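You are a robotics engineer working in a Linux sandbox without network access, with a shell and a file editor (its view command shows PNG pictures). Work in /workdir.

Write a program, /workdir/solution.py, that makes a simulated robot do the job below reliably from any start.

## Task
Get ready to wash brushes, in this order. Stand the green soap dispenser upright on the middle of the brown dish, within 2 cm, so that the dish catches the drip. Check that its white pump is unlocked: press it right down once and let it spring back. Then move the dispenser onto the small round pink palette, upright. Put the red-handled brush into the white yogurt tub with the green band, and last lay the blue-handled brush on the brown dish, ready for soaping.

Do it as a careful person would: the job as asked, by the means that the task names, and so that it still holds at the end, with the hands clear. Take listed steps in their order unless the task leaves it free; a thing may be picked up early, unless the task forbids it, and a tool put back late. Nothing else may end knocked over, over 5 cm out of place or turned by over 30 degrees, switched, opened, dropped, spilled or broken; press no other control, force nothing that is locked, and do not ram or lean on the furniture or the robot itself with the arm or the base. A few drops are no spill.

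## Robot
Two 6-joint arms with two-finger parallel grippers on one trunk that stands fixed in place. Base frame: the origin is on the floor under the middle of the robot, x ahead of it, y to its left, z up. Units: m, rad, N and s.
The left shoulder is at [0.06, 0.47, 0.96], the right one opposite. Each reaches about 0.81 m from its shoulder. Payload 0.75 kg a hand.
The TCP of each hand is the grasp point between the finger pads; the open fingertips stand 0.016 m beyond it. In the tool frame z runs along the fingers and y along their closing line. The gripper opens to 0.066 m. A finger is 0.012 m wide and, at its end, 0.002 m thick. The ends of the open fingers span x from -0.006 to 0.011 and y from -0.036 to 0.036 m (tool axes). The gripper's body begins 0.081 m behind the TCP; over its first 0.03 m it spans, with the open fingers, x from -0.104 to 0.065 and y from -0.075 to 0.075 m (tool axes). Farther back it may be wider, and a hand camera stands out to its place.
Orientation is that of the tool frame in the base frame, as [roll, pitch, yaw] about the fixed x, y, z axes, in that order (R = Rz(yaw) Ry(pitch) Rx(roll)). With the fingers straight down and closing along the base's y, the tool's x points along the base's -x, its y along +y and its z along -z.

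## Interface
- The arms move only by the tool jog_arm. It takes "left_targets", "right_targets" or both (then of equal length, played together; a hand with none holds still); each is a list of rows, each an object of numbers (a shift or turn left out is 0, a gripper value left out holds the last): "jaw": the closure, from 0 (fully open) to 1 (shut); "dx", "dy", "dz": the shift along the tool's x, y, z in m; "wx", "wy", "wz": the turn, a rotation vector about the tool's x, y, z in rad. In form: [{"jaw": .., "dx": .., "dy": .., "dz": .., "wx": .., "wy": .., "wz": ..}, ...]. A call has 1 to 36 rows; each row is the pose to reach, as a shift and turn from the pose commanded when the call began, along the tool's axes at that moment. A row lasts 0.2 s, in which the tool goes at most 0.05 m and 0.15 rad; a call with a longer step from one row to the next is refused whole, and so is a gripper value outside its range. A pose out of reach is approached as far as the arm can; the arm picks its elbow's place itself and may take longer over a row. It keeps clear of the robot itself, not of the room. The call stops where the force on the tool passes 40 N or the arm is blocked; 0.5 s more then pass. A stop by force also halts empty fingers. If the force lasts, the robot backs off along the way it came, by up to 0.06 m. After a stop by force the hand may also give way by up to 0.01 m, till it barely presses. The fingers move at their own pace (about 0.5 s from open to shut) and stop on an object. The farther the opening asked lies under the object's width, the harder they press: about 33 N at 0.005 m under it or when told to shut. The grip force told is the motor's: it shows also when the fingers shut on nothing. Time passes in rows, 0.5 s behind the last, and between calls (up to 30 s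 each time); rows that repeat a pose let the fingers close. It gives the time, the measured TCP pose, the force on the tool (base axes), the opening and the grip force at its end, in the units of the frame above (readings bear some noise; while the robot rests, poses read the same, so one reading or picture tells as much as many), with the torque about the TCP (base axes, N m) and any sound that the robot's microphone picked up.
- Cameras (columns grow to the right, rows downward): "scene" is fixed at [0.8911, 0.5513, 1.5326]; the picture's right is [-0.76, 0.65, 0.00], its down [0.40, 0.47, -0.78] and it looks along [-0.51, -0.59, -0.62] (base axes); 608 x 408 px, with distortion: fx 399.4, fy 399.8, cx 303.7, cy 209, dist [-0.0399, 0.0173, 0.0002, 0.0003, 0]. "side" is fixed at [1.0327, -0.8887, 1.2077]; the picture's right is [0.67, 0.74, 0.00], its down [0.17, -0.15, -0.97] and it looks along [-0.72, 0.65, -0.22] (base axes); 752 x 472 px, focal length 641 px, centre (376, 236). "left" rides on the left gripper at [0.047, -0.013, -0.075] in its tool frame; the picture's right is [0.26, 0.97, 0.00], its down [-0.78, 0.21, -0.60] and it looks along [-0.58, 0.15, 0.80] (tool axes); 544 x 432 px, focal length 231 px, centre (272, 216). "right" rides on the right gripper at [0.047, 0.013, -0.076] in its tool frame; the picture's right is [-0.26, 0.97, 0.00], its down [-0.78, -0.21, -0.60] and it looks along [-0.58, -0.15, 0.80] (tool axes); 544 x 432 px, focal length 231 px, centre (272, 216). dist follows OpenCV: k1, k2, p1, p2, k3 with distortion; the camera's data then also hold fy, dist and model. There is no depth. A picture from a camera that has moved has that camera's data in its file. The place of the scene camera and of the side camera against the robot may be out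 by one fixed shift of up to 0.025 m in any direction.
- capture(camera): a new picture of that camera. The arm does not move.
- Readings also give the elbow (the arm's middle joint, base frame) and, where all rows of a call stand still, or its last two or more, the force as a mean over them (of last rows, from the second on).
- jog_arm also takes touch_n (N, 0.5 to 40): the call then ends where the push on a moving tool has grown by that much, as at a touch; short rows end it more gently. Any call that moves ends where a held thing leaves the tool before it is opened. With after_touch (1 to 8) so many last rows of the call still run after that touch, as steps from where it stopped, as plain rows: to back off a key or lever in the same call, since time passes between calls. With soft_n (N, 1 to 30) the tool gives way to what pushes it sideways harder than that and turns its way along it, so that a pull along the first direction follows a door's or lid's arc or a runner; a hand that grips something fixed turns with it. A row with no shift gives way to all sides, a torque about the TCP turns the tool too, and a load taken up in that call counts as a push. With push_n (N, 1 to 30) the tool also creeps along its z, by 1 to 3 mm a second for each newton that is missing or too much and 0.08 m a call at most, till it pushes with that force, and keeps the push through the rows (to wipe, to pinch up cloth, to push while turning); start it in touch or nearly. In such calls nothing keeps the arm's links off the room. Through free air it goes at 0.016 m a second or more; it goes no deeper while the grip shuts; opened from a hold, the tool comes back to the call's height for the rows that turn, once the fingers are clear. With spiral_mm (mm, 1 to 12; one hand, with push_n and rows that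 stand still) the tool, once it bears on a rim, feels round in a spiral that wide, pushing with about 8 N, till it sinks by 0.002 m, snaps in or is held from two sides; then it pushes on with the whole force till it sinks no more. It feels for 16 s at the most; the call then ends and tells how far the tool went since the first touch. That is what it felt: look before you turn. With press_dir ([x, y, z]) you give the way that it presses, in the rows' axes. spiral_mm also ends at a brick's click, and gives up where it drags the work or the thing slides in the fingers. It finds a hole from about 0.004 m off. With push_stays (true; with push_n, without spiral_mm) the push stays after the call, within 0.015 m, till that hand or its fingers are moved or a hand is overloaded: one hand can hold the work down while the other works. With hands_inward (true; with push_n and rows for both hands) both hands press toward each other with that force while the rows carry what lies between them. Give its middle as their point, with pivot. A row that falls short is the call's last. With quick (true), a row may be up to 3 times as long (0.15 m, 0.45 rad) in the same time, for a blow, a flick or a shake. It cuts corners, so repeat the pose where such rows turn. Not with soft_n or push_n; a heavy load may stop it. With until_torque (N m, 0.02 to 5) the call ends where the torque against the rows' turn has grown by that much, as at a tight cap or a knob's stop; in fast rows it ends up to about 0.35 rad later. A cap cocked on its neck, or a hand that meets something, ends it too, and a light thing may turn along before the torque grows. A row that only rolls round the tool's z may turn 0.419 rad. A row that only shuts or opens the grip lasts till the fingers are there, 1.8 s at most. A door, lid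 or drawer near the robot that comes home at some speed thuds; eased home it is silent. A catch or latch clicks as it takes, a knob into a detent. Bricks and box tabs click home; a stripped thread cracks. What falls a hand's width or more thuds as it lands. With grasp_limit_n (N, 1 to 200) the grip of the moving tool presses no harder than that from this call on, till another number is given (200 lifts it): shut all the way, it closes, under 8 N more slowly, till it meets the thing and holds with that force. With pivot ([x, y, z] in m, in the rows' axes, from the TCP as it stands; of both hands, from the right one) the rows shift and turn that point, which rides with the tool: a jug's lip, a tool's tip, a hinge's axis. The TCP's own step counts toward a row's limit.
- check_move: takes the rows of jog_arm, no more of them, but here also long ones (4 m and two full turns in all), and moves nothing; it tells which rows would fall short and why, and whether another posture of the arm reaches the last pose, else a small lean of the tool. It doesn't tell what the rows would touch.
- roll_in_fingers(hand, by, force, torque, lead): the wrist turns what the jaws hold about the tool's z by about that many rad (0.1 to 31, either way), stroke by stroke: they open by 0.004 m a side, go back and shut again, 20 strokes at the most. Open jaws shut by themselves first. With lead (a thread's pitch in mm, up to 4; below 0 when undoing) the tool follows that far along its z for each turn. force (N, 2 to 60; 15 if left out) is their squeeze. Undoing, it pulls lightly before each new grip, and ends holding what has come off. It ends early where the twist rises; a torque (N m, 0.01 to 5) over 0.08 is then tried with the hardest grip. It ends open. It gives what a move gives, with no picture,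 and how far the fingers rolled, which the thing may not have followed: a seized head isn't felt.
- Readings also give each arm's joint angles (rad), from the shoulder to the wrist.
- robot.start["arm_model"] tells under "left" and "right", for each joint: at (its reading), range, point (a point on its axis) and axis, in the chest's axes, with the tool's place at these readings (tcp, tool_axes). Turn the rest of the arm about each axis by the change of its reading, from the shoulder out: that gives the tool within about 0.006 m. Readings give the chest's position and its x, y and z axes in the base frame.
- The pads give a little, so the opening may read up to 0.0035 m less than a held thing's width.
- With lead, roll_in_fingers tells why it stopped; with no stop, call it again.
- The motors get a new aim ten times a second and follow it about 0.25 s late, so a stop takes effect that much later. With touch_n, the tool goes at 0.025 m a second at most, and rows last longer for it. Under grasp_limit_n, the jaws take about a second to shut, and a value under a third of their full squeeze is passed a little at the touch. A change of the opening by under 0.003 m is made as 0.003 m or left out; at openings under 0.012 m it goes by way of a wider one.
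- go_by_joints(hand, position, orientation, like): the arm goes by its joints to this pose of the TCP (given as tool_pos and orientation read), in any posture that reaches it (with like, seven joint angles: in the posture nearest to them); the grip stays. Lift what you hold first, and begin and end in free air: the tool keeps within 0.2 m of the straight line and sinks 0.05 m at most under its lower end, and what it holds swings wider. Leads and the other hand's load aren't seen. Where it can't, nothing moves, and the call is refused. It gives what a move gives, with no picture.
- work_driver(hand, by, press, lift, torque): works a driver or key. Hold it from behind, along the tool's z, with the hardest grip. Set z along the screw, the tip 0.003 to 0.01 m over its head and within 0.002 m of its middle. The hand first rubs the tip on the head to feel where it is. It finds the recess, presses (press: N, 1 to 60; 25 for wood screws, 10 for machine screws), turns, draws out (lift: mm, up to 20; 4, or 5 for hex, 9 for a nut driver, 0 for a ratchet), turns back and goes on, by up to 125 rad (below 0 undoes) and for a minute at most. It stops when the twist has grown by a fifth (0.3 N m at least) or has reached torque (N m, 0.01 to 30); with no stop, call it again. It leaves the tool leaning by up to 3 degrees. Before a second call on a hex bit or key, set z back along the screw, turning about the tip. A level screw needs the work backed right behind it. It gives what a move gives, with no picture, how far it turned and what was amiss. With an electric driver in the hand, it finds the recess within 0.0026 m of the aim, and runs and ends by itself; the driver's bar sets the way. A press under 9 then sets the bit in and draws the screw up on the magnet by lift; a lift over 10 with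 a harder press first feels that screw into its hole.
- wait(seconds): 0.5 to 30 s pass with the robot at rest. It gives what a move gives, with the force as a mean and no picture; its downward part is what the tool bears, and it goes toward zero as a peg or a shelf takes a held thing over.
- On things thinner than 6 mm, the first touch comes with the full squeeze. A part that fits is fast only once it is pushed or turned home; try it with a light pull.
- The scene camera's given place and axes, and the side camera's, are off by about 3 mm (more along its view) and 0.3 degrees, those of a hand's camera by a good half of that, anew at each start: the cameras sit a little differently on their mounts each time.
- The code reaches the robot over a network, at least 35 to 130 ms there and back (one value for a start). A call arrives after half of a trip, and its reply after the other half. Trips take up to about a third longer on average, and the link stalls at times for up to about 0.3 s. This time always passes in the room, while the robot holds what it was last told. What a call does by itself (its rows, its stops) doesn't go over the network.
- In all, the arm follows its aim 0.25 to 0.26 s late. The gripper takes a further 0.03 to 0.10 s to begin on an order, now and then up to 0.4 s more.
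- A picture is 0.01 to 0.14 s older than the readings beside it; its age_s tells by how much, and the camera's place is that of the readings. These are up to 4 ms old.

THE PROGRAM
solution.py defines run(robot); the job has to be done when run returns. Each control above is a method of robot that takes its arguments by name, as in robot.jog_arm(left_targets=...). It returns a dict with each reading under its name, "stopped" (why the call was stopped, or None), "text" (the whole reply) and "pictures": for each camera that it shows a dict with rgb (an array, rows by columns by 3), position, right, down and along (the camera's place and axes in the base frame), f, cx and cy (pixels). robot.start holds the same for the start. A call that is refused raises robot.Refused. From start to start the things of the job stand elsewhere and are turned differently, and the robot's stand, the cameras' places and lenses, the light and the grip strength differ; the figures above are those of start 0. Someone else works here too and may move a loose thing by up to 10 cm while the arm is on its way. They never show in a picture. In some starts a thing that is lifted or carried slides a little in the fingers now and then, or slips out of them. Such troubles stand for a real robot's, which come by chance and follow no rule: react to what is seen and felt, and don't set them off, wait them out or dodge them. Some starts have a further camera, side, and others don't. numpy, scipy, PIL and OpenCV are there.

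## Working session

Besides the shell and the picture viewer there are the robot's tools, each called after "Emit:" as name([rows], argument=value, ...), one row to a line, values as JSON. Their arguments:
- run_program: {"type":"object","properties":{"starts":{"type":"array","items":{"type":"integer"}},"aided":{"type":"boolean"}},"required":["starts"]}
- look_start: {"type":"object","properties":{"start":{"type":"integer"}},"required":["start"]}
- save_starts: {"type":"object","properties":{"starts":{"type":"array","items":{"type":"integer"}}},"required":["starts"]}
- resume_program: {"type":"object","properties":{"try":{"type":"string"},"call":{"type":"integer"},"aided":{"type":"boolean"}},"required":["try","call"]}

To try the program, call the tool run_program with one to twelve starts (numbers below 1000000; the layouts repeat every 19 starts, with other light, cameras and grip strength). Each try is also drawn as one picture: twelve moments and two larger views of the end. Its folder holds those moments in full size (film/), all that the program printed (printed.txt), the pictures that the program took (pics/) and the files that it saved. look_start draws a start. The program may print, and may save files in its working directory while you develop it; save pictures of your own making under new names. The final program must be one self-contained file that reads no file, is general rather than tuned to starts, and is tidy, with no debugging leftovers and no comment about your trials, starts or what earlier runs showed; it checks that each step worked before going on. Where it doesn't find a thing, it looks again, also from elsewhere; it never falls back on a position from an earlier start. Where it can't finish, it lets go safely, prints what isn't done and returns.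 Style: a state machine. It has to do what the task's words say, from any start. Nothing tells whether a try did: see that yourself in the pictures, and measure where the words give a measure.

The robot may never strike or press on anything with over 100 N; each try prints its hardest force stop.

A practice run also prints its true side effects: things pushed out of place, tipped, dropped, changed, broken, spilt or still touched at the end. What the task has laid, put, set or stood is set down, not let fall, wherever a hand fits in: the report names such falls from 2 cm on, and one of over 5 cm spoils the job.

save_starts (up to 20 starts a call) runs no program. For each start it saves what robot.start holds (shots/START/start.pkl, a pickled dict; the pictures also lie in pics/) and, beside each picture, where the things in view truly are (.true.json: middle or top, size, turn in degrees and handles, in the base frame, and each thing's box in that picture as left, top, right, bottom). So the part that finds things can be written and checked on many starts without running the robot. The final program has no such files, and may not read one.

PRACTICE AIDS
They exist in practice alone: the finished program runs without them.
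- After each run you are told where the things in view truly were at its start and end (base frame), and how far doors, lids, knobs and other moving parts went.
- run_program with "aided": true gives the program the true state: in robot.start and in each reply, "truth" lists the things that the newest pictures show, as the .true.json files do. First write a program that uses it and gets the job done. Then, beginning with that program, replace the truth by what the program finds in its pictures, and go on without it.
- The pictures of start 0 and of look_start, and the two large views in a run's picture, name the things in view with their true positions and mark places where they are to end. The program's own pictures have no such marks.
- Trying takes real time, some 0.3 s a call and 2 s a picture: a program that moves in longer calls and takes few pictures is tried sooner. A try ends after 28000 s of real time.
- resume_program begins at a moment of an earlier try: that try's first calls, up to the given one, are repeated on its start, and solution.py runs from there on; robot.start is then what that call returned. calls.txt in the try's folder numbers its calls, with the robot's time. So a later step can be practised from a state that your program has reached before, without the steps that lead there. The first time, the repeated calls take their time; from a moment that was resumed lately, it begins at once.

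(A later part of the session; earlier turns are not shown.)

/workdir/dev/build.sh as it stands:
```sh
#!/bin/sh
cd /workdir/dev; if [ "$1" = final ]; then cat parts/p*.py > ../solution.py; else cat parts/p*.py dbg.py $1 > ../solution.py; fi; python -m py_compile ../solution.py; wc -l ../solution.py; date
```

View /workdir/runs/031_start144/film.png

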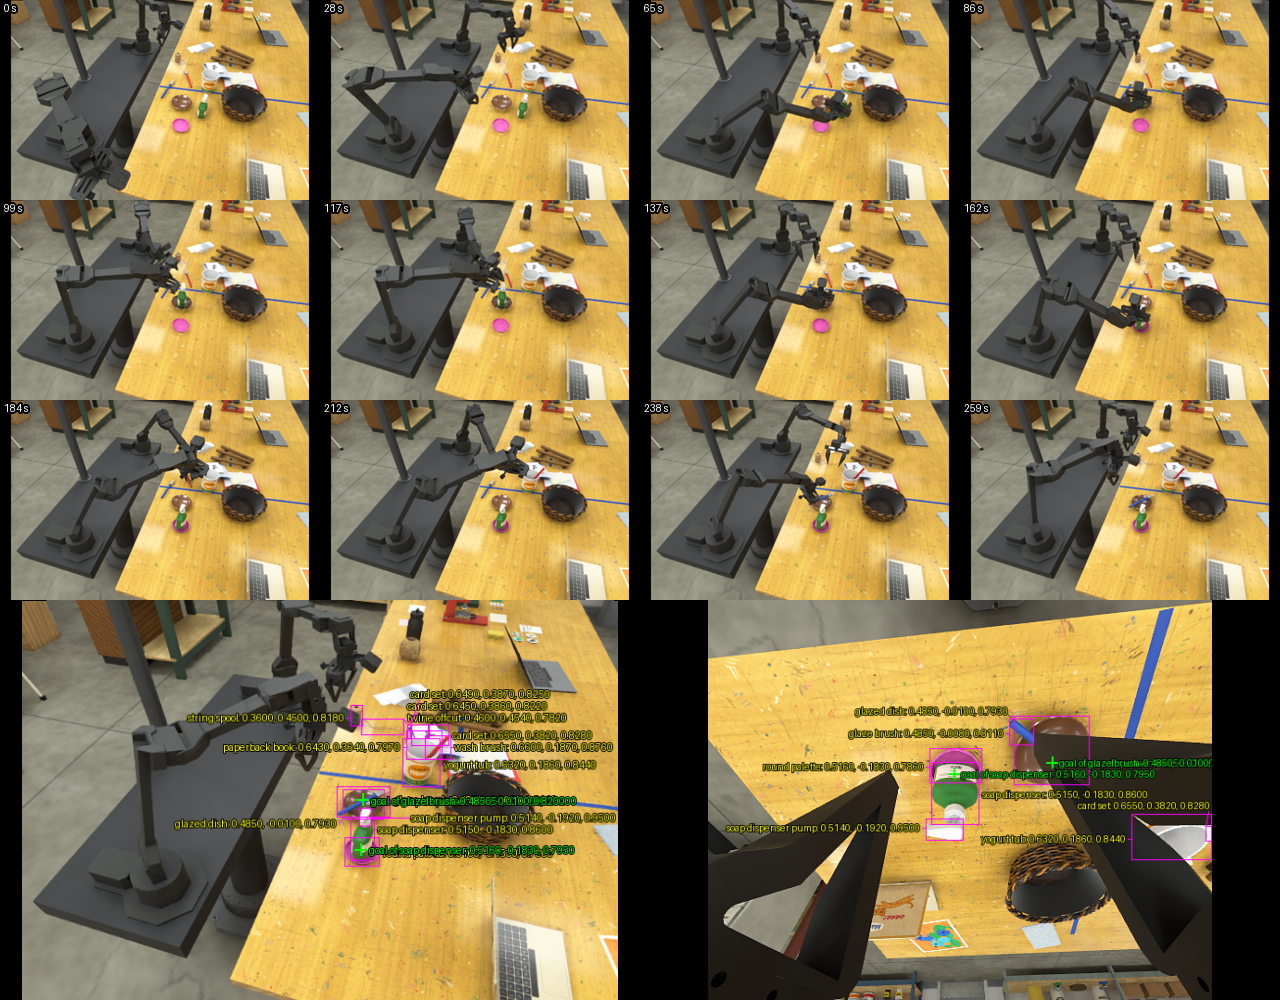

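Emit:
run_program(starts=[145,146,147,148,149,150,151,152,153,154,155,156])

```text
start 145: the program ran to its end; ended at 354 s after 205 calls; force stops 0; side effects: none; picture: runs/032_start145/film.png
truly, at the start (base frame, m): soap dispenser middle [0.627, -0.28, 0.848], turned 90.0 degrees; glazed dish middle [0.593, -0.091, 0.793], turned 4.0 degrees; soap dispenser pump middle [0.627, -0.29, 0.938], slid to -0.0 (shut 0.0, open 0.013); round palette middle [0.439, -0.235, 0.786], turned 37.0 degrees; wash brush middle [0.486, 0.154, 0.786], turned 86.0 degrees; yogurt tub middle [0.588, 0.115, 0.844], turned -11.0 degrees; glaze brush middle [0.406, -0.068, 0.786], turned 22.0 degrees; string spool middle [0.36, 0.4, 0.818], turned 90.0 degrees
truly, at the end (base frame, m): soap dispenser middle [0.439, -0.235, 0.861], turned 88.0 degrees; glazed dish middle [0.593, -0.091, 0.793], turned 4.0 degrees; soap dispenser pump middle [0.438, -0.245, 0.95], slid to -0.0 (shut 0.0, open 0.013); round palette middle [0.439, -0.235, 0.786], turned 37.0 degrees; wash brush middle [0.588, 0.092, 0.877], turned 89.0 degrees; yogurt tub middle [0.588, 0.115, 0.844], turned -11.0 degrees; glaze brush middle [0.594, -0.09, 0.811], turned 22.0 degrees; string spool middle [0.36, 0.4, 0.818], turned 90.0 degrees; twine offcut middle [0.46, 0.404, 0.782]; card set middle [0.64, 0.338, 0.819], turned 108.0 degrees; card set middle [0.645, 0.336, 0.822], turned 120.0 degrees; card set middle [0.649, 0.337, 0.825], turned 112.0 degrees; card set middle [0.655, 0.332, 0.828], turned 117.0 degrees; card set middle [0.638, 0.343, 0.816], turned 116.0 degrees; paperback book middle [0.643, 0.314, 0.797], turned 110.0 degrees
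truly, parts that move: soap dispenser pump slides from 0 (shut) to 13 (open) mm: -0 at the start, -0 to 13 on the way, -0 at the end; stickered laptop lid turns from 0 (shut) to 135 (open) degrees: 107 at the start, 107 to 107 on the way, 107 at the end
Done: stand the dispenser on the dish.
Done: press the pump and let it spring back.
Done: stand the dispenser on the palette.
Done: put the red brush into the tub.
Done: lay the blue brush on the dish.

start 146: the program ran to its end; ended at 419 s after 267 calls; force stops 0; side effects: none; picture: runs/032_start146/film.png
truly, at the start (base frame, m): soap dispenser middle [0.527, -0.174, 0.848], turned 90.0 degrees; glazed dish middle [0.607, -0.046, 0.793], turned 170.0 degrees; soap dispenser pump middle [0.527, -0.184, 0.938], slid to -0.0 (shut 0.0, open 0.013); round palette middle [0.343, -0.051, 0.786], turned 6.0 degrees; wash brush middle [0.47, 0.213, 0.786], turned -93.0 degrees; yogurt tub middle [0.574, 0.249, 0.844], turned 154.0 degrees; glaze brush middle [0.354, 0.111, 0.786], turned -122.0 degrees; string spool middle [0.36, 0.5, 0.818], turned 90.0 degrees
truly, at the end (base frame, m): soap dispenser middle [0.343, -0.051, 0.861], turned 118.0 degrees; glazed dish middle [0.645, -0.066, 0.793], turned 172.0 degrees; soap dispenser pump middle [0.347, -0.059, 0.95], slid to -0.0 (shut 0.0, open 0.013); round palette middle [0.343, -0.051, 0.786], turned 6.0 degrees; wash brush middle [0.579, 0.268, 0.871], turned -88.0 degrees; yogurt tub middle [0.574, 0.249, 0.844], turned 154.0 degrees; glaze brush middle [0.646, -0.064, 0.811], turned 61.0 degrees; string spool middle [0.36, 0.5, 0.818], turned 90.0 degrees
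truly, parts that move: soap dispenser pump slides from 0 (shut) to 13 (open) mm: -0 at the start, -0 to 13 on the way, -0 at the end; stickered laptop lid turns from 0 (shut) to 135 (open) degrees: 107 at the start, 107 to 107 on the way, 107 at the end
Done: stand the dispenser on the dish.
Done: press the pump and let it spring back.
Done: stand the dispenser on the palette.
Done: put the red brush into the tub.
Setback: the blue brush has moved.
Done: lay the blue brush on the dish.

start 147: the program ran to its end; ended at 295 s after 189 calls; force stops 0; side effects: none; picture: runs/032_start147/film.png
truly, at the start (base frame, m): soap dispenser middle [0.562, -0.049, 0.848], turned 90.0 degrees; glazed dish middle [0.601, 0.102, 0.793], turned -85.0 degrees; soap dispenser pump middle [0.562, -0.059, 0.938], slid to -0.0 (shut 0.0, open 0.013); round palette middle [0.354, -0.135, 0.786], turned -76.0 degrees; wash brush middle [0.47, 0.28, 0.786], turned 90.0 degrees; yogurt tub middle [0.585, 0.27, 0.844], turned -65.0 degrees; glaze brush middle [0.406, 0.28, 0.786], turned 97.0 degrees
truly, at the end (base frame, m): soap dispenser middle [0.353, -0.136, 0.861], turned 106.0 degrees; glazed dish middle [0.601, 0.102, 0.793], turned -85.0 degrees; soap dispenser pump middle [0.355, -0.145, 0.95], slid to -0.0 (shut 0.0, open 0.013); round palette middle [0.354, -0.135, 0.786], turned -76.0 degrees; wash brush middle [0.574, 0.255, 0.871], turned 51.0 degrees; yogurt tub middle [0.585, 0.27, 0.844], turned -65.0 degrees; glaze brush middle [0.602, 0.103, 0.811], turned -8.0 degrees
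truly, parts that move: soap dispenser pump slides from 0 (shut) to 13 (open) mm: -0 at the start, -0 to 13 on the way, -0 at the end; stickered laptop lid turns from 0 (shut) to 135 (open) degrees: 107 at the start, 107 to 107 on the way, 107 at the end
Done: stand the dispenser on the dish.
Done: press the pump and let it spring back.
Done: stand the dispenser on the palette.
Setback: the red brush has moved.
Done: put the red brush into the tub.
Done: lay the blue brush on the dish.

start 148: the program ran to its end; ended at 270 s after 173 calls; force stops 0; side effects: none; picture: runs/032_start148/film.png
truly, at the start (base frame, m): soap dispenser middle [0.663, -0.175, 0.848], turned 90.0 degrees; glazed dish middle [0.412, -0.021, 0.793], turned -174.0 degrees; soap dispenser pump middle [0.663, -0.185, 0.938], slid to -0.0 (shut 0.0, open 0.013); round palette middle [0.454, -0.196, 0.786], turned 138.0 degrees; wash brush middle [0.407, 0.165, 0.786], turned 95.0 degrees; yogurt tub middle [0.651, 0.063, 0.844], turned 177.0 degrees; glaze brush middle [0.336, 0.185, 0.786], turned 101.0 degrees
truly, at the end (base frame, m): soap dispenser middle [0.454, -0.195, 0.861], turned 104.0 degrees; glazed dish middle [0.412, -0.021, 0.793], turned -174.0 degrees; soap dispenser pump middle [0.456, -0.204, 0.95], slid to -0.0 (shut 0.0, open 0.013); round palette middle [0.454, -0.196, 0.786], turned 138.0 degrees; wash brush middle [0.628, 0.054, 0.878], turned 22.0 degrees; yogurt tub middle [0.651, 0.063, 0.844], turned 177.0 degrees; glaze brush middle [0.412, -0.023, 0.811], turned 116.0 degrees; string spool middle [0.36, 0.45, 0.818], turned 90.0 degrees; twine offcut middle [0.46, 0.454, 0.782]; card set middle [0.64, 0.388, 0.819],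 turned 108.0 degrees; card set middle [0.645, 0.386, 0.822], turned 120.0 degrees; card set middle [0.649, 0.387, 0.825], turned 112.0 degrees; card set middle [0.655, 0.382, 0.828], turned 117.0 degrees; card set middle [0.638, 0.393, 0.816], turned 116.0 degrees; paperback book middle [0.643, 0.364, 0.797], turned 110.0 degrees
truly, parts that move: soap dispenser pump slides from 0 (shut) to 13 (open) mm: -0 at the start, -0 to 13 on the way, -0 at the end; stickered laptop lid turns from 0 (shut) to 135 (open) degrees: 107 at the start, 107 to 107 on the way, 107 at the end
Done: stand the dispenser on the dish.
Done: press the pump and let it spring back.
Done: stand the dispenser on the palette.
Done: put the red brush into the tub.
Done: lay the blue brush on the dish.

start 149: the program ran to its end; ended at 268 s after 173 calls; force stops 0; side effects: none; picture: runs/032_start149/film.png
truly, at the start (base frame, m): soap dispenser middle [0.648, -0.228, 0.848], turned 90.0 degrees; glazed dish middle [0.427, -0.005, 0.793], turned 144.0 degrees; soap dispenser pump middle [0.648, -0.238, 0.938], slid to -0.0 (shut 0.0, open 0.013); round palette middle [0.422, -0.191, 0.786], turned -22.0 degrees; wash brush middle [0.463, 0.242, 0.786], turned -102.0 degrees; yogurt tub middle [0.574, 0.206, 0.844], turned 80.0 degrees; glaze brush middle [0.388, 0.212, 0.786], turned 91.0 degrees; string spool middle [0.36, 0.45, 0.818], turned 90.0 degrees
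truly, at the end (base frame, m): soap dispenser middle [0.421, -0.189, 0.861], turned 105.0 degrees; glazed dish middle [0.427, -0.005, 0.793], turned 144.0 degrees; soap dispenser pump middle [0.424, -0.199, 0.95], slid to -0.0 (shut 0.0, open 0.013); round palette middle [0.422, -0.191, 0.786], turned -22.0 degrees; wash brush middle [0.579, 0.225, 0.871], turned -97.0 degrees; yogurt tub middle [0.574, 0.206, 0.844], turned 80.0 degrees; glaze brush middle [0.426, -0.004, 0.811], turned 121.0 degrees; string spool middle [0.36, 0.45, 0.818], turned 90.0 degrees; twine offcut middle [0.46, 0.454, 0.782]; card set middle [0.64, 0.388, 0.819], turned 108.0 degrees; card set middle [0.645, 0.386, 0.822], turned 120.0 degrees; card set middle [0.649, 0.387, 0.825], turned 112.0 degrees; card set middle [0.655, 0.383, 0.828], turned 117.0 degrees; card set middle [0.638, 0.393, 0.816], turned 116.0 degrees; paperback book middle [0.643, 0.365, 0.797], turned 110.0 degrees
truly, parts that move: soap dispenser pump slides from 0 (shut) to 13 (open) mm: -0 at the start, -0 to 13 on the way, -0 at the end; stickered laptop lid turns from 0 (shut) to 135 (open) degrees: 107 at the start, 107 to 107 on the way, 107 at the end
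Done: stand the dispenser on the dish.
Done: press the pump and let it spring back.
Done: stand the dispenser on the palette.
Done: put the red brush into the tub.
Done: lay the blue brush on the dish.

start 150: the program ran to its end; ended at 284 s after 174 calls; force stops 0; side effects: none; picture: runs/032_start150/film.png
truly, at the start (base frame, m): soap dispenser middle [0.549, -0.282, 0.848], turned 90.0 degrees; glazed dish middle [0.567, -0.013, 0.793], turned -140.0 degrees; soap dispenser pump middle [0.549, -0.292, 0.938], slid to -0.0 (shut 0.0, open 0.013); round palette middle [0.386, -0.275, 0.786], turned 116.0 degrees; wash brush middle [0.479, 0.274, 0.786], turned 69.0 degrees; yogurt tub middle [0.624, 0.198, 0.844], turned -118.0 degrees; glaze brush middle [0.335, 0.137, 0.786], turned -78.0 degrees; string spool middle [0.36, 0.45, 0.818], turned 90.0 degrees
truly, at the end (base frame, m): soap dispenser middle [0.386, -0.274, 0.861], turned 105.0 degrees; glazed dish middle [0.567, -0.013, 0.793], turned -140.0 degrees; soap dispenser pump middle [0.389, -0.283, 0.95], slid to -0.0 (shut 0.0, open 0.013); round palette middle [0.386, -0.275, 0.786], turned 116.0 degrees; wash brush middle [0.617, 0.18, 0.871], turned 64.0 degrees; yogurt tub middle [0.624, 0.198, 0.844], turned -118.0 degrees; glaze brush middle [0.568, -0.013, 0.811], turned -48.0 degrees; string spool middle [0.36, 0.45, 0.818], turned 90.0 degrees; twine offcut middle [0.46, 0.454, 0.782]
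truly, parts that move: soap dispenser pump slides from 0 (shut) to 13 (open) mm: -0 at the start, -0 to 13 on the way, -0 at the end; stickered laptop lid turns from 0 (shut) to 135 (open) degrees: 107 at the start, 107 to 107 on the way, 107 at the end
Done: stand the dispenser on the dish.
Done: press the pump and let it spring back.
Done: stand the dispenser on the palette.
Done: put the red brush into the tub.
Done: lay the blue brush on the dish.

start 151: the program ran to its end; ended at 272 s after 173 calls; force stops 0; side effects: none; picture: runs/032_start151/film.png
truly, at the start (base frame, m): soap dispenser middle [0.664, -0.161, 0.848], turned 90.0 degrees; glazed dish middle [0.537, -0.031, 0.793], turned 174.0 degrees; soap dispenser pump middle [0.664, -0.171, 0.938], slid to -0.0 (shut 0.0, open 0.013); round palette middle [0.355, -0.094, 0.786], turned -68.0 degrees; wash brush middle [0.498, 0.258, 0.786], turned -90.0 degrees; yogurt tub middle [0.633, 0.161, 0.844], turned 0.0 degrees; glaze brush middle [0.44, 0.216, 0.786], turned -93.0 degrees; string spool middle [0.36, 0.45, 0.818], turned 90.0 degrees
truly, at the end (base frame, m): soap dispenser middle [0.356, -0.095, 0.861], turned 77.0 degrees; glazed dish middle [0.537, -0.031, 0.793], turned 174.0 degrees; soap dispenser pump middle [0.354, -0.105, 0.95], slid to -0.0 (shut 0.0, open 0.013); round palette middle [0.355, -0.094, 0.786], turned -68.0 degrees; wash brush middle [0.627, 0.186, 0.878], turned -66.0 degrees; yogurt tub middle [0.633, 0.161, 0.844], turned 0.0 degrees; glaze brush middle [0.536, -0.031, 0.811], turned -64.0 degrees; string spool middle [0.36, 0.45, 0.818], turned 90.0 degrees; twine offcut middle [0.46, 0.454, 0.782]; card set middle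 [0.64, 0.388, 0.819], turned 108.0 degrees; card set middle [0.645, 0.386, 0.822], turned 120.0 degrees
truly, parts that move: soap dispenser pump slides from 0 (shut) to 13 (open) mm: -0 at the start, -0 to 13 on the way, -0 at the end; stickered laptop lid turns from 0 (shut) to 135 (open) degrees: 107 at the start, 107 to 107 on the way, 107 at the end
Done: stand the dispenser on the dish.
Done: press the pump and let it spring back.
Done: stand the dispenser on the palette.
Done: put the red brush into the tub.
Done: lay the blue brush on the dish.

start 152: the program ran to its end; ended at 375 s after 219 calls; force stops 0; side effects: none; picture: runs/032_start152/film.png
truly, at the start (base frame, m): soap dispenser middle [0.551, -0.283, 0.848], turned 90.0 degrees; glazed dish middle [0.603, -0.036, 0.793], turned -38.0 degrees; soap dispenser pump middle [0.551, -0.293, 0.938], slid to -0.0 (shut 0.0, open 0.013); round palette middle [0.396, -0.176, 0.786], turned -74.0 degrees; wash brush middle [0.462, 0.273, 0.786], turned 91.0 degrees; yogurt tub middle [0.569, 0.213, 0.844], turned 1.0 degrees; glaze brush middle [0.396, 0.159, 0.786], turned 105.0 degrees; string spool middle [0.36, 0.45, 0.818], turned 90.0 degrees
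truly, at the end (base frame, m): soap dispenser middle [0.397, -0.177, 0.861], turned 106.0 degrees; glazed dish middle [0.603, -0.036, 0.793], turned -38.0 degrees; soap dispenser pump middle [0.4, -0.186, 0.95], slid to -0.0 (shut 0.0, open 0.013); round palette middle [0.396, -0.176, 0.786], turned -74.0 degrees; wash brush middle [0.579, 0.196, 0.871], turned 116.0 degrees; yogurt tub middle [0.569, 0.212, 0.844], turned 1.0 degrees; glaze brush middle [0.602, -0.034, 0.811], turned -44.0 degrees; string spool middle [0.36, 0.45, 0.818], turned 90.0 degrees; twine offcut middle [0.46, 0.454, 0.782]; card set middle [0.64, 0.388, 0.819], turned 108.0 degrees; card set middle [0.645, 0.386, 0.822], turned 120.0 degrees; card set middle [0.649, 0.387, 0.825], turned 112.0 degrees; card set middle [0.655, 0.382, 0.828], turned 117.0 degrees
truly, parts that move: soap dispenser pump slides from 0 (shut) to 13 (open) mm: -0 at the start, -0 to 13 on the way, -0 at the end; stickered laptop lid turns from 0 (shut) to 135 (open) degrees: 107 at the start, 107 to 107 on the way, 107 at the end
Done: stand the dispenser on the dish.
Done: press the pump and let it spring back.
Done: stand the dispenser on the palette.
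Done: put the red brush into the tub.
Done: lay the blue brush on the dish.

start 153: the program ran to its end; ended at 268 s after 149 calls; force stops 0; side effects: hand soap tipped; picture: runs/032_start153/film.png
truly, at the start (base frame, m): soap dispenser middle [0.538, -0.275, 0.848], turned 90.0 degrees; glazed dish middle [0.616, -0.027, 0.793], turned -104.0 degrees; soap dispenser pump middle [0.538, -0.285, 0.938], slid to -0.0 (shut 0.0, open 0.013); round palette middle [0.463, -0.106, 0.786], turned 169.0 degrees; wash brush middle [0.45, 0.271, 0.786], turned -60.0 degrees; yogurt tub middle [0.615, 0.201, 0.844], turned 21.0 degrees; glaze brush middle [0.331, 0.099, 0.786], turned 85.0 degrees
truly, at the end (base frame, m): soap dispenser middle [0.699, 0.072, 0.804], turned -176.0 degrees; glazed dish middle [0.618, -0.036, 0.793], turned -102.0 degrees; soap dispenser pump middle [0.702, 0.162, 0.804], slid to -0.0 (shut 0.0, open 0.013); round palette middle [0.463, -0.106, 0.786], turned 169.0 degrees; wash brush middle [0.45, 0.271, 0.786], turned -60.0 degrees; yogurt tub middle [0.615, 0.201, 0.844], turned 21.0 degrees; glaze brush middle [0.331, 0.099, 0.786], turned 85.0 degrees; string spool middle [0.36, 0.45, 0.818], turned 90.0 degrees; twine offcut middle [0.46, 0.454, 0.782]
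truly, parts that move: soap dispenser pump slides from 0 (shut) to 13 (open) mm: -0 at the start, -0 to 13 on the way, -0 at the end; stickered laptop lid turns from 0 (shut) to 135 (open) degrees: 107 at the start, 107 to 107 on the way, 107 at the end
Done: stand the dispenser on the dish.
Done: press the pump and let it spring back.
Setback: stopped in row 4 (right hand): the held thing left the tool; the commanded pose is now the measured one.
Setback: no way was found to move the soap dispenser.
Setback: no way was found to move the soap dispenser.
Setback: no way was found to move the soap dispenser.
Setback: no way was found to move the soap dispenser.
Setback: no way was found to move the soap dispenser.
Setback: no way was found to move the soap dispenser.
Setback: no way was found to move the soap dispenser.
Not done: stand the dispenser on the palette.
Not done: put the red brush into the tub.
Not done: lay the blue brush on the dish.

start 154: the program ran to its end; ended at 372 s after 208 calls; force stops 0; side effects: none; picture: runs/032_start154/film.png
truly, at the start (base frame, m): soap dispenser middle [0.574, -0.322, 0.848], turned 90.0 degrees; glazed dish middle [0.591, -0.112, 0.793], turned 96.0 degrees; soap dispenser pump middle [0.574, -0.332, 0.938], slid to -0.0 (shut 0.0, open 0.013); round palette middle [0.405, -0.243, 0.786], turned 27.0 degrees; wash brush middle [0.474, 0.263, 0.786], turned -175.0 degrees; yogurt tub middle [0.628, 0.094, 0.844], turned 48.0 degrees; glaze brush middle [0.393, 0.1, 0.786], turned 74.0 degrees; string spool middle [0.41, 0.4, 0.818], turned 90.0 degrees
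truly, at the end (base frame, m): soap dispenser middle [0.405, -0.242, 0.861], turned 90.0 degrees; glazed dish middle [0.591, -0.112, 0.793], turned 96.0 degrees; soap dispenser pump middle [0.405, -0.252, 0.95], slid to -0.0 (shut 0.0, open 0.013); round palette middle [0.405, -0.243, 0.786], turned 27.0 degrees; wash brush middle [0.617, 0.072, 0.878], turned 66.0 degrees; yogurt tub middle [0.628, 0.094, 0.844], turned 48.0 degrees; glaze brush middle [0.592, -0.112, 0.811], turned 29.0 degrees; string spool middle [0.41, 0.4, 0.818], turned 90.0 degrees; twine offcut middle [0.51, 0.404, 0.782]
truly, parts that move: soap dispenser pump slides from 0 (shut) to 13 (open) mm: -0 at the start, -0 to 13 on the way, -0 at the end; stickered laptop lid turns from 0 (shut) to 135 (open) degrees: 107 at the start, 107 to 107 on the way, 107 at the end
Done: stand the dispenser on the dish.
Done: press the pump and let it spring back.
Done: stand the dispenser on the palette.
Setback: the red brush has moved.
Done: put the red brush into the tub.
Done: lay the blue brush on the dish.

start 155: the program ran to its end; ended at 403 s after 232 calls; force stops 0; side effects: none; picture: runs/032_start155/film.png
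truly, at the start (base frame, m): soap dispenser middle [0.507, -0.294, 0.848], turned 90.0 degrees; glazed dish middle [0.61, -0.093, 0.793], turned -52.0 degrees; soap dispenser pump middle [0.507, -0.304, 0.938], slid to -0.0 (shut 0.0, open 0.013); round palette middle [0.376, -0.183, 0.786], turned 47.0 degrees; wash brush middle [0.545, 0.247, 0.786], turned -175.0 degrees; yogurt tub middle [0.645, 0.103, 0.844], turned -175.0 degrees; glaze brush middle [0.37, 0.25, 0.786], turned -115.0 degrees
truly, at the end (base frame, m): soap dispenser middle [0.375, -0.182, 0.861], turned 98.0 degrees; glazed dish middle [0.61, -0.092, 0.793], turned -52.0 degrees; soap dispenser pump middle [0.377, -0.192, 0.95], slid to -0.0 (shut 0.0, open 0.013); round palette middle [0.376, -0.183, 0.786], turned 47.0 degrees; wash brush middle [0.644, 0.128, 0.877], turned -90.0 degrees; yogurt tub middle [0.645, 0.103, 0.844], turned -175.0 degrees; glaze brush middle [0.61, -0.094, 0.811], turned -135.0 degrees; string spool middle [0.36, 0.45, 0.818], turned 90.0 degrees; twine offcut middle [0.46, 0.454, 0.782]; card set middle [0.64, 0.388, 0.819], turned 108.0 degrees; card set middle [0.645, 0.386, 0.822], turned 120.0 degrees; card set middle [0.649, 0.387, 0.825], turned 112.0 degrees; card set middle [0.655, 0.383, 0.828], turned 117.0 degrees; card set middle [0.638, 0.393, 0.816], turned 116.0 degrees; paperback book middle [0.643, 0.365, 0.797], turned 110.0 degrees
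truly, parts that move: soap dispenser pump slides from 0 (shut) to 13 (open) mm: -0 at the start, -0 to 13 on the way, -0 at the end; stickered laptop lid turns from 0 (shut) to 135 (open) degrees: 107 at the start, 107 to 107 on the way, 107 at the end
Done: stand the dispenser on the dish.
Done: press the pump and let it spring back.
Done: stand the dispenser on the palette.
Done: put the red brush into the tub.
Done: lay the blue brush on the dish.

start 156: the program ran to its end; ended at 303 s after 186 calls; force stops 0; side effects: none; picture: runs/032_start156/film.png
truly, at the start (base frame, m): soap dispenser middle [0.672, -0.128, 0.848], turned 90.0 degrees; glazed dish middle [0.519, -0.017, 0.793], turned -93.0 degrees; soap dispenser pump middle [0.672, -0.138, 0.938], slid to -0.0 (shut 0.0, open 0.013); round palette middle [0.531, -0.188, 0.786], turned 15.0 degrees; wash brush middle [0.468, 0.243, 0.786], turned 96.0 degrees; yogurt tub middle [0.568, 0.133, 0.844], turned 88.0 degrees; glaze brush middle [0.423, 0.026, 0.786], turned -90.0 degrees; string spool middle [0.36, 0.45, 0.818], turned 90.0 degrees
truly, at the end (base frame, m): soap dispenser middle [0.533, -0.188, 0.861], turned 90.0 degrees; glazed dish middle [0.519, -0.017, 0.793], turned -93.0 degrees; soap dispenser pump middle [0.533, -0.198, 0.95], slid to -0.0 (shut 0.0, open 0.013); round palette middle [0.531, -0.188, 0.786], turned 15.0 degrees; wash brush middle [0.568, 0.109, 0.877], turned 89.0 degrees; yogurt tub middle [0.568, 0.133, 0.844], turned 87.0 degrees; glaze brush middle [0.521, -0.018, 0.811], turned -46.0 degrees; string spool middle [0.36, 0.45, 0.818], turned 90.0 degrees; twine offcut middle [0.46, 0.454, 0.782]; card set middle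 [0.64, 0.388, 0.819], turned 108.0 degrees; card set middle [0.645, 0.386, 0.822], turned 120.0 degrees; card set middle [0.649, 0.387, 0.825], turned 112.0 degrees; card set middle [0.655, 0.382, 0.828], turned 117.0 degrees
truly, parts that move: soap dispenser pump slides from 0 (shut) to 13 (open) mm: -0 at the start, -0 to 13 on the way, -0 at the end; stickered laptop lid turns from 0 (shut) to 135 (open) degrees: 107 at the start, 107 to 107 on the way, 107 at the end
Done: stand the dispenser on the dish.
Done: press the pump and let it spring back.
Done: stand the dispenser on the palette.
Done: put the red brush into the tub.
Done: lay the blue brush on the dish.
```

```bash
cd /workdir && grep -n -i -E "truth|open\(|imwrite|imread|\.save|pickle|debug|start [0-9]|trial|earlier run|TODO|XXX" solution.py; grep -n "^import\|^from" solution.py; grep -n "print(" solution.py; sed -n 1,40p solution.py
```

```text
7:import collections
8:import contextlib
9:import enum
10:import functools
11:import itertools
13:import cv2
14:import numpy as np
15:from scipy import ndimage
16:from scipy.spatial.distance import cdist
17:from scipy.spatial.transform import Rotation
1567:                print(f'Setback: {trouble}.')
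1570:            print(f'Not done: {step.words}.')
1675:        print(f'Done: {self.to_do.pop(0).words}.')
1695:        print('Not found:', ', '.join(thing.name for thing in self.things if not thing.seen))
1710:        print('Not found:', ', '.join(thing.name for thing in (step.thing, step.base) if not thing.seen))
1838:        print('The pump has not sprung back.')
"""Get ready to wash brushes.

The arms and cameras are first calibrated against the speckles of the table top. A state machine then
looks at the things, plans each move with models of them and of the arms, and checks each step's result.
Poses are 4x4 matrices in the base frame; units are m, rad and N.
"""
import collections
import contextlib
import enum
import functools
import itertools

import cv2
import numpy as np
from scipy import ndimage
from scipy.spatial.distance import cdist
from scipy.spatial.transform import Rotation

HANDS = ('left', 'right')
OTHER = {'left': 'right', 'right': 'left'}
TABLE_Z = 0.78                                  # nominal: the calibration takes up the difference
AREA = (0.2, 1.0, -0.65, 0.65)                  # x and y limits of the part of the table that is looked at
CELL = 0.01                                     # maps of the table have one entry for each of CELLS
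CELLS = np.moveaxis(np.mgrid[AREA[0]:AREA[1]:CELL, AREA[2]:AREA[3]:CELL, TABLE_Z:TABLE_Z + 1][..., 0], 0, -1)
UP = np.array([0.0, 0.0, 1.0])
DEG = np.pi / 180


class Setback(Exception):
    """A step did not work; it can be tried again after a new look."""


class ForceStop(Setback):
    """A move was stopped by the force reading."""


# ---------------------------------------------------------------- geometry

def rot_x(a):
    c, s = np.cos(a), np.sin(a)
```

View /workdir/runs/032_start153/film.png

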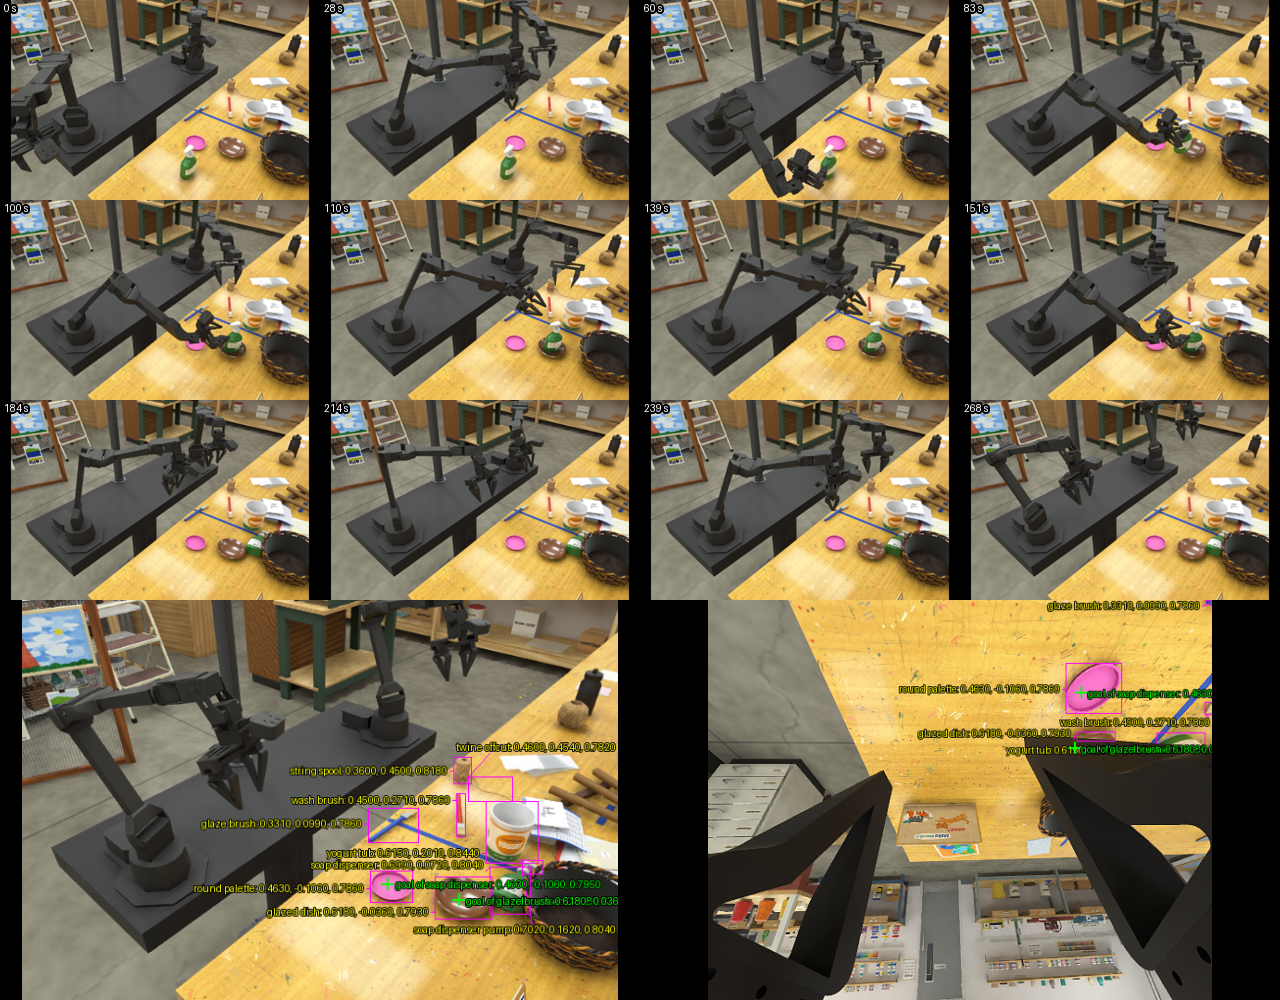

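View /workdir/runs/032_start146/film.png

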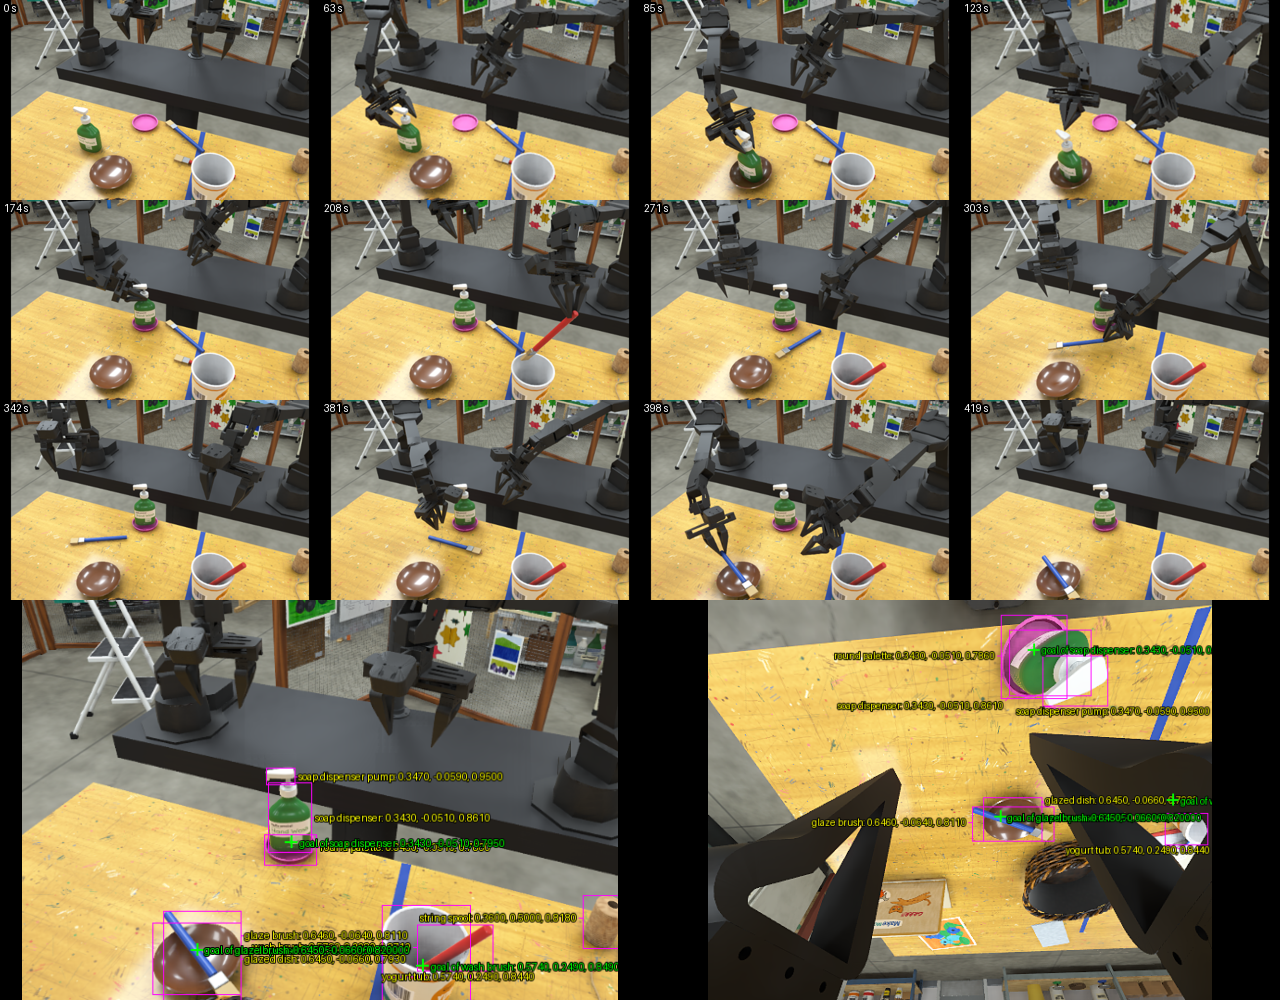

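```bash
cd /workdir && cat build.sh; ls dev dev/parts; wc -l dev/parts/*; cut -c1-200 runs/032_start153/calls.txt | sed -n 85,150p
```

```text
dev:
an1.py
an10.py
an11.py
an2.py
an3.py
an4.py
an5.py
an6.py
an7.py
an8.py
an9.py
base0.py
build.sh
c2.py
c3.py
c4.py
c5.py
c6.py
c7.py
c8.py
cal
cam0.py
cl.py
ctr.py
data
dbg.py
drop.py
e1.py
e2.py
e3.py
e3_old.py
e4.py
ed.py
final_022.py
final_031.py
g6.pkl
gt3.pkl
h1.py
h2.py
h2_A.txt
h2_B.txt
h2_base.txt
h3.py
held.pkl
k1.py
k2.py
k3.py
k4.py
lib.py
lib_old.py
m1.py
m2.py
m3.py
map0.pkl
mkcal.py
mkset.py
mont.py
o1
o1.npy
o2
parts
parts_old
parts_v1
parts_v2
parts_v3
parts_v4
parts_v5
parts_v6
parts_v7
parts_v8
pr.py
res.py
shape.py
shuttle.py
sl.py
sm.py
t2.py
t3.py
t4.py
t_adj.py
t_cal.py
t_det.py
t_fall.py
t_lie.py
t_mem.py
t_plan.py
tf.sh
tmap.py
tp.sh
u1.py
u2.py
u3.py
u3_base.txt
u4.py
unused.py
w1.py
x.py
x1.py
x2.py
x3.py

dev/parts:
p1_geom.py
p2_view.py
p3_arm.py
p4_things.py
p5_plan.py
p6_job.py
  240 dev/parts/p1_geom.py
  272 dev/parts/p2_view.py
  166 dev/parts/p3_arm.py
  492 dev/parts/p4_things.py
  274 dev/parts/p5_plan.py
  445 dev/parts/p6_job.py
 1889 total
85 155.9 s jog_arm
86 156.0 s capture
87 156.1 s capture
88 159.9 s jog_arm
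89 163.3 s jog_arm
90 164.7 s jog_arm
91 166.7 s jog_arm
92 170.1 s jog_arm
93 170.9 s go_by_joints
94 173.3 s jog_arm
95 176.4 s jog_arm
96 181.7 s jog_arm
97 183.5 s jog_arm
98 183.6 s capture
99 183.7 s capture
100 184.4 s capture
101 189.6 s jog_arm
102 192.0 s jog_arm
103 192.1 s capture
104 192.2 s capture
105 192.8 s capture
106 196.9 s jog_arm
107 199.5 s jog_arm
108 199.6 s capture
109 199.7 s capture
110 200.5 s capture
111 204.5 s jog_arm
112 205.5 s jog_arm
113 205.5 s capture
114 205.7 s capture
115 205.8 s capture
116 210.1 s jog_arm
117 213.7 s jog_arm
118 213.8 s capture
119 213.9 s capture
120 214.7 s capture
121 219.6 s jog_arm
122 221.8 s jog_arm
123 225.0 s jog_arm
124 227.2 s jog_arm
125 227.2 s capture
126 227.3 s capture
127 227.5 s capture
128 235.2 s jog_arm
129 238.6 s jog_arm
130 238.7 s capture
131 238.8 s capture
132 238.9 s capture
133 243.0 s jog_arm
134 246.4 s jog_arm
135 246.5 s capture
136 246.6 s capture
137 246.7 s capture
138 254.5 s jog_arm
139 257.9 s jog_arm
140 258.0 s capture
141 258.1 s capture
142 258.2 s capture
143 260.0 s jog_arm
144 260.9 s jog_arm
145 261.0 s capture
146 261.1 s capture
147 261.3 s capture
148 264.8 s jog_arm
149 268.2 s jog_armcat: build.sh: No such file or directory
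```

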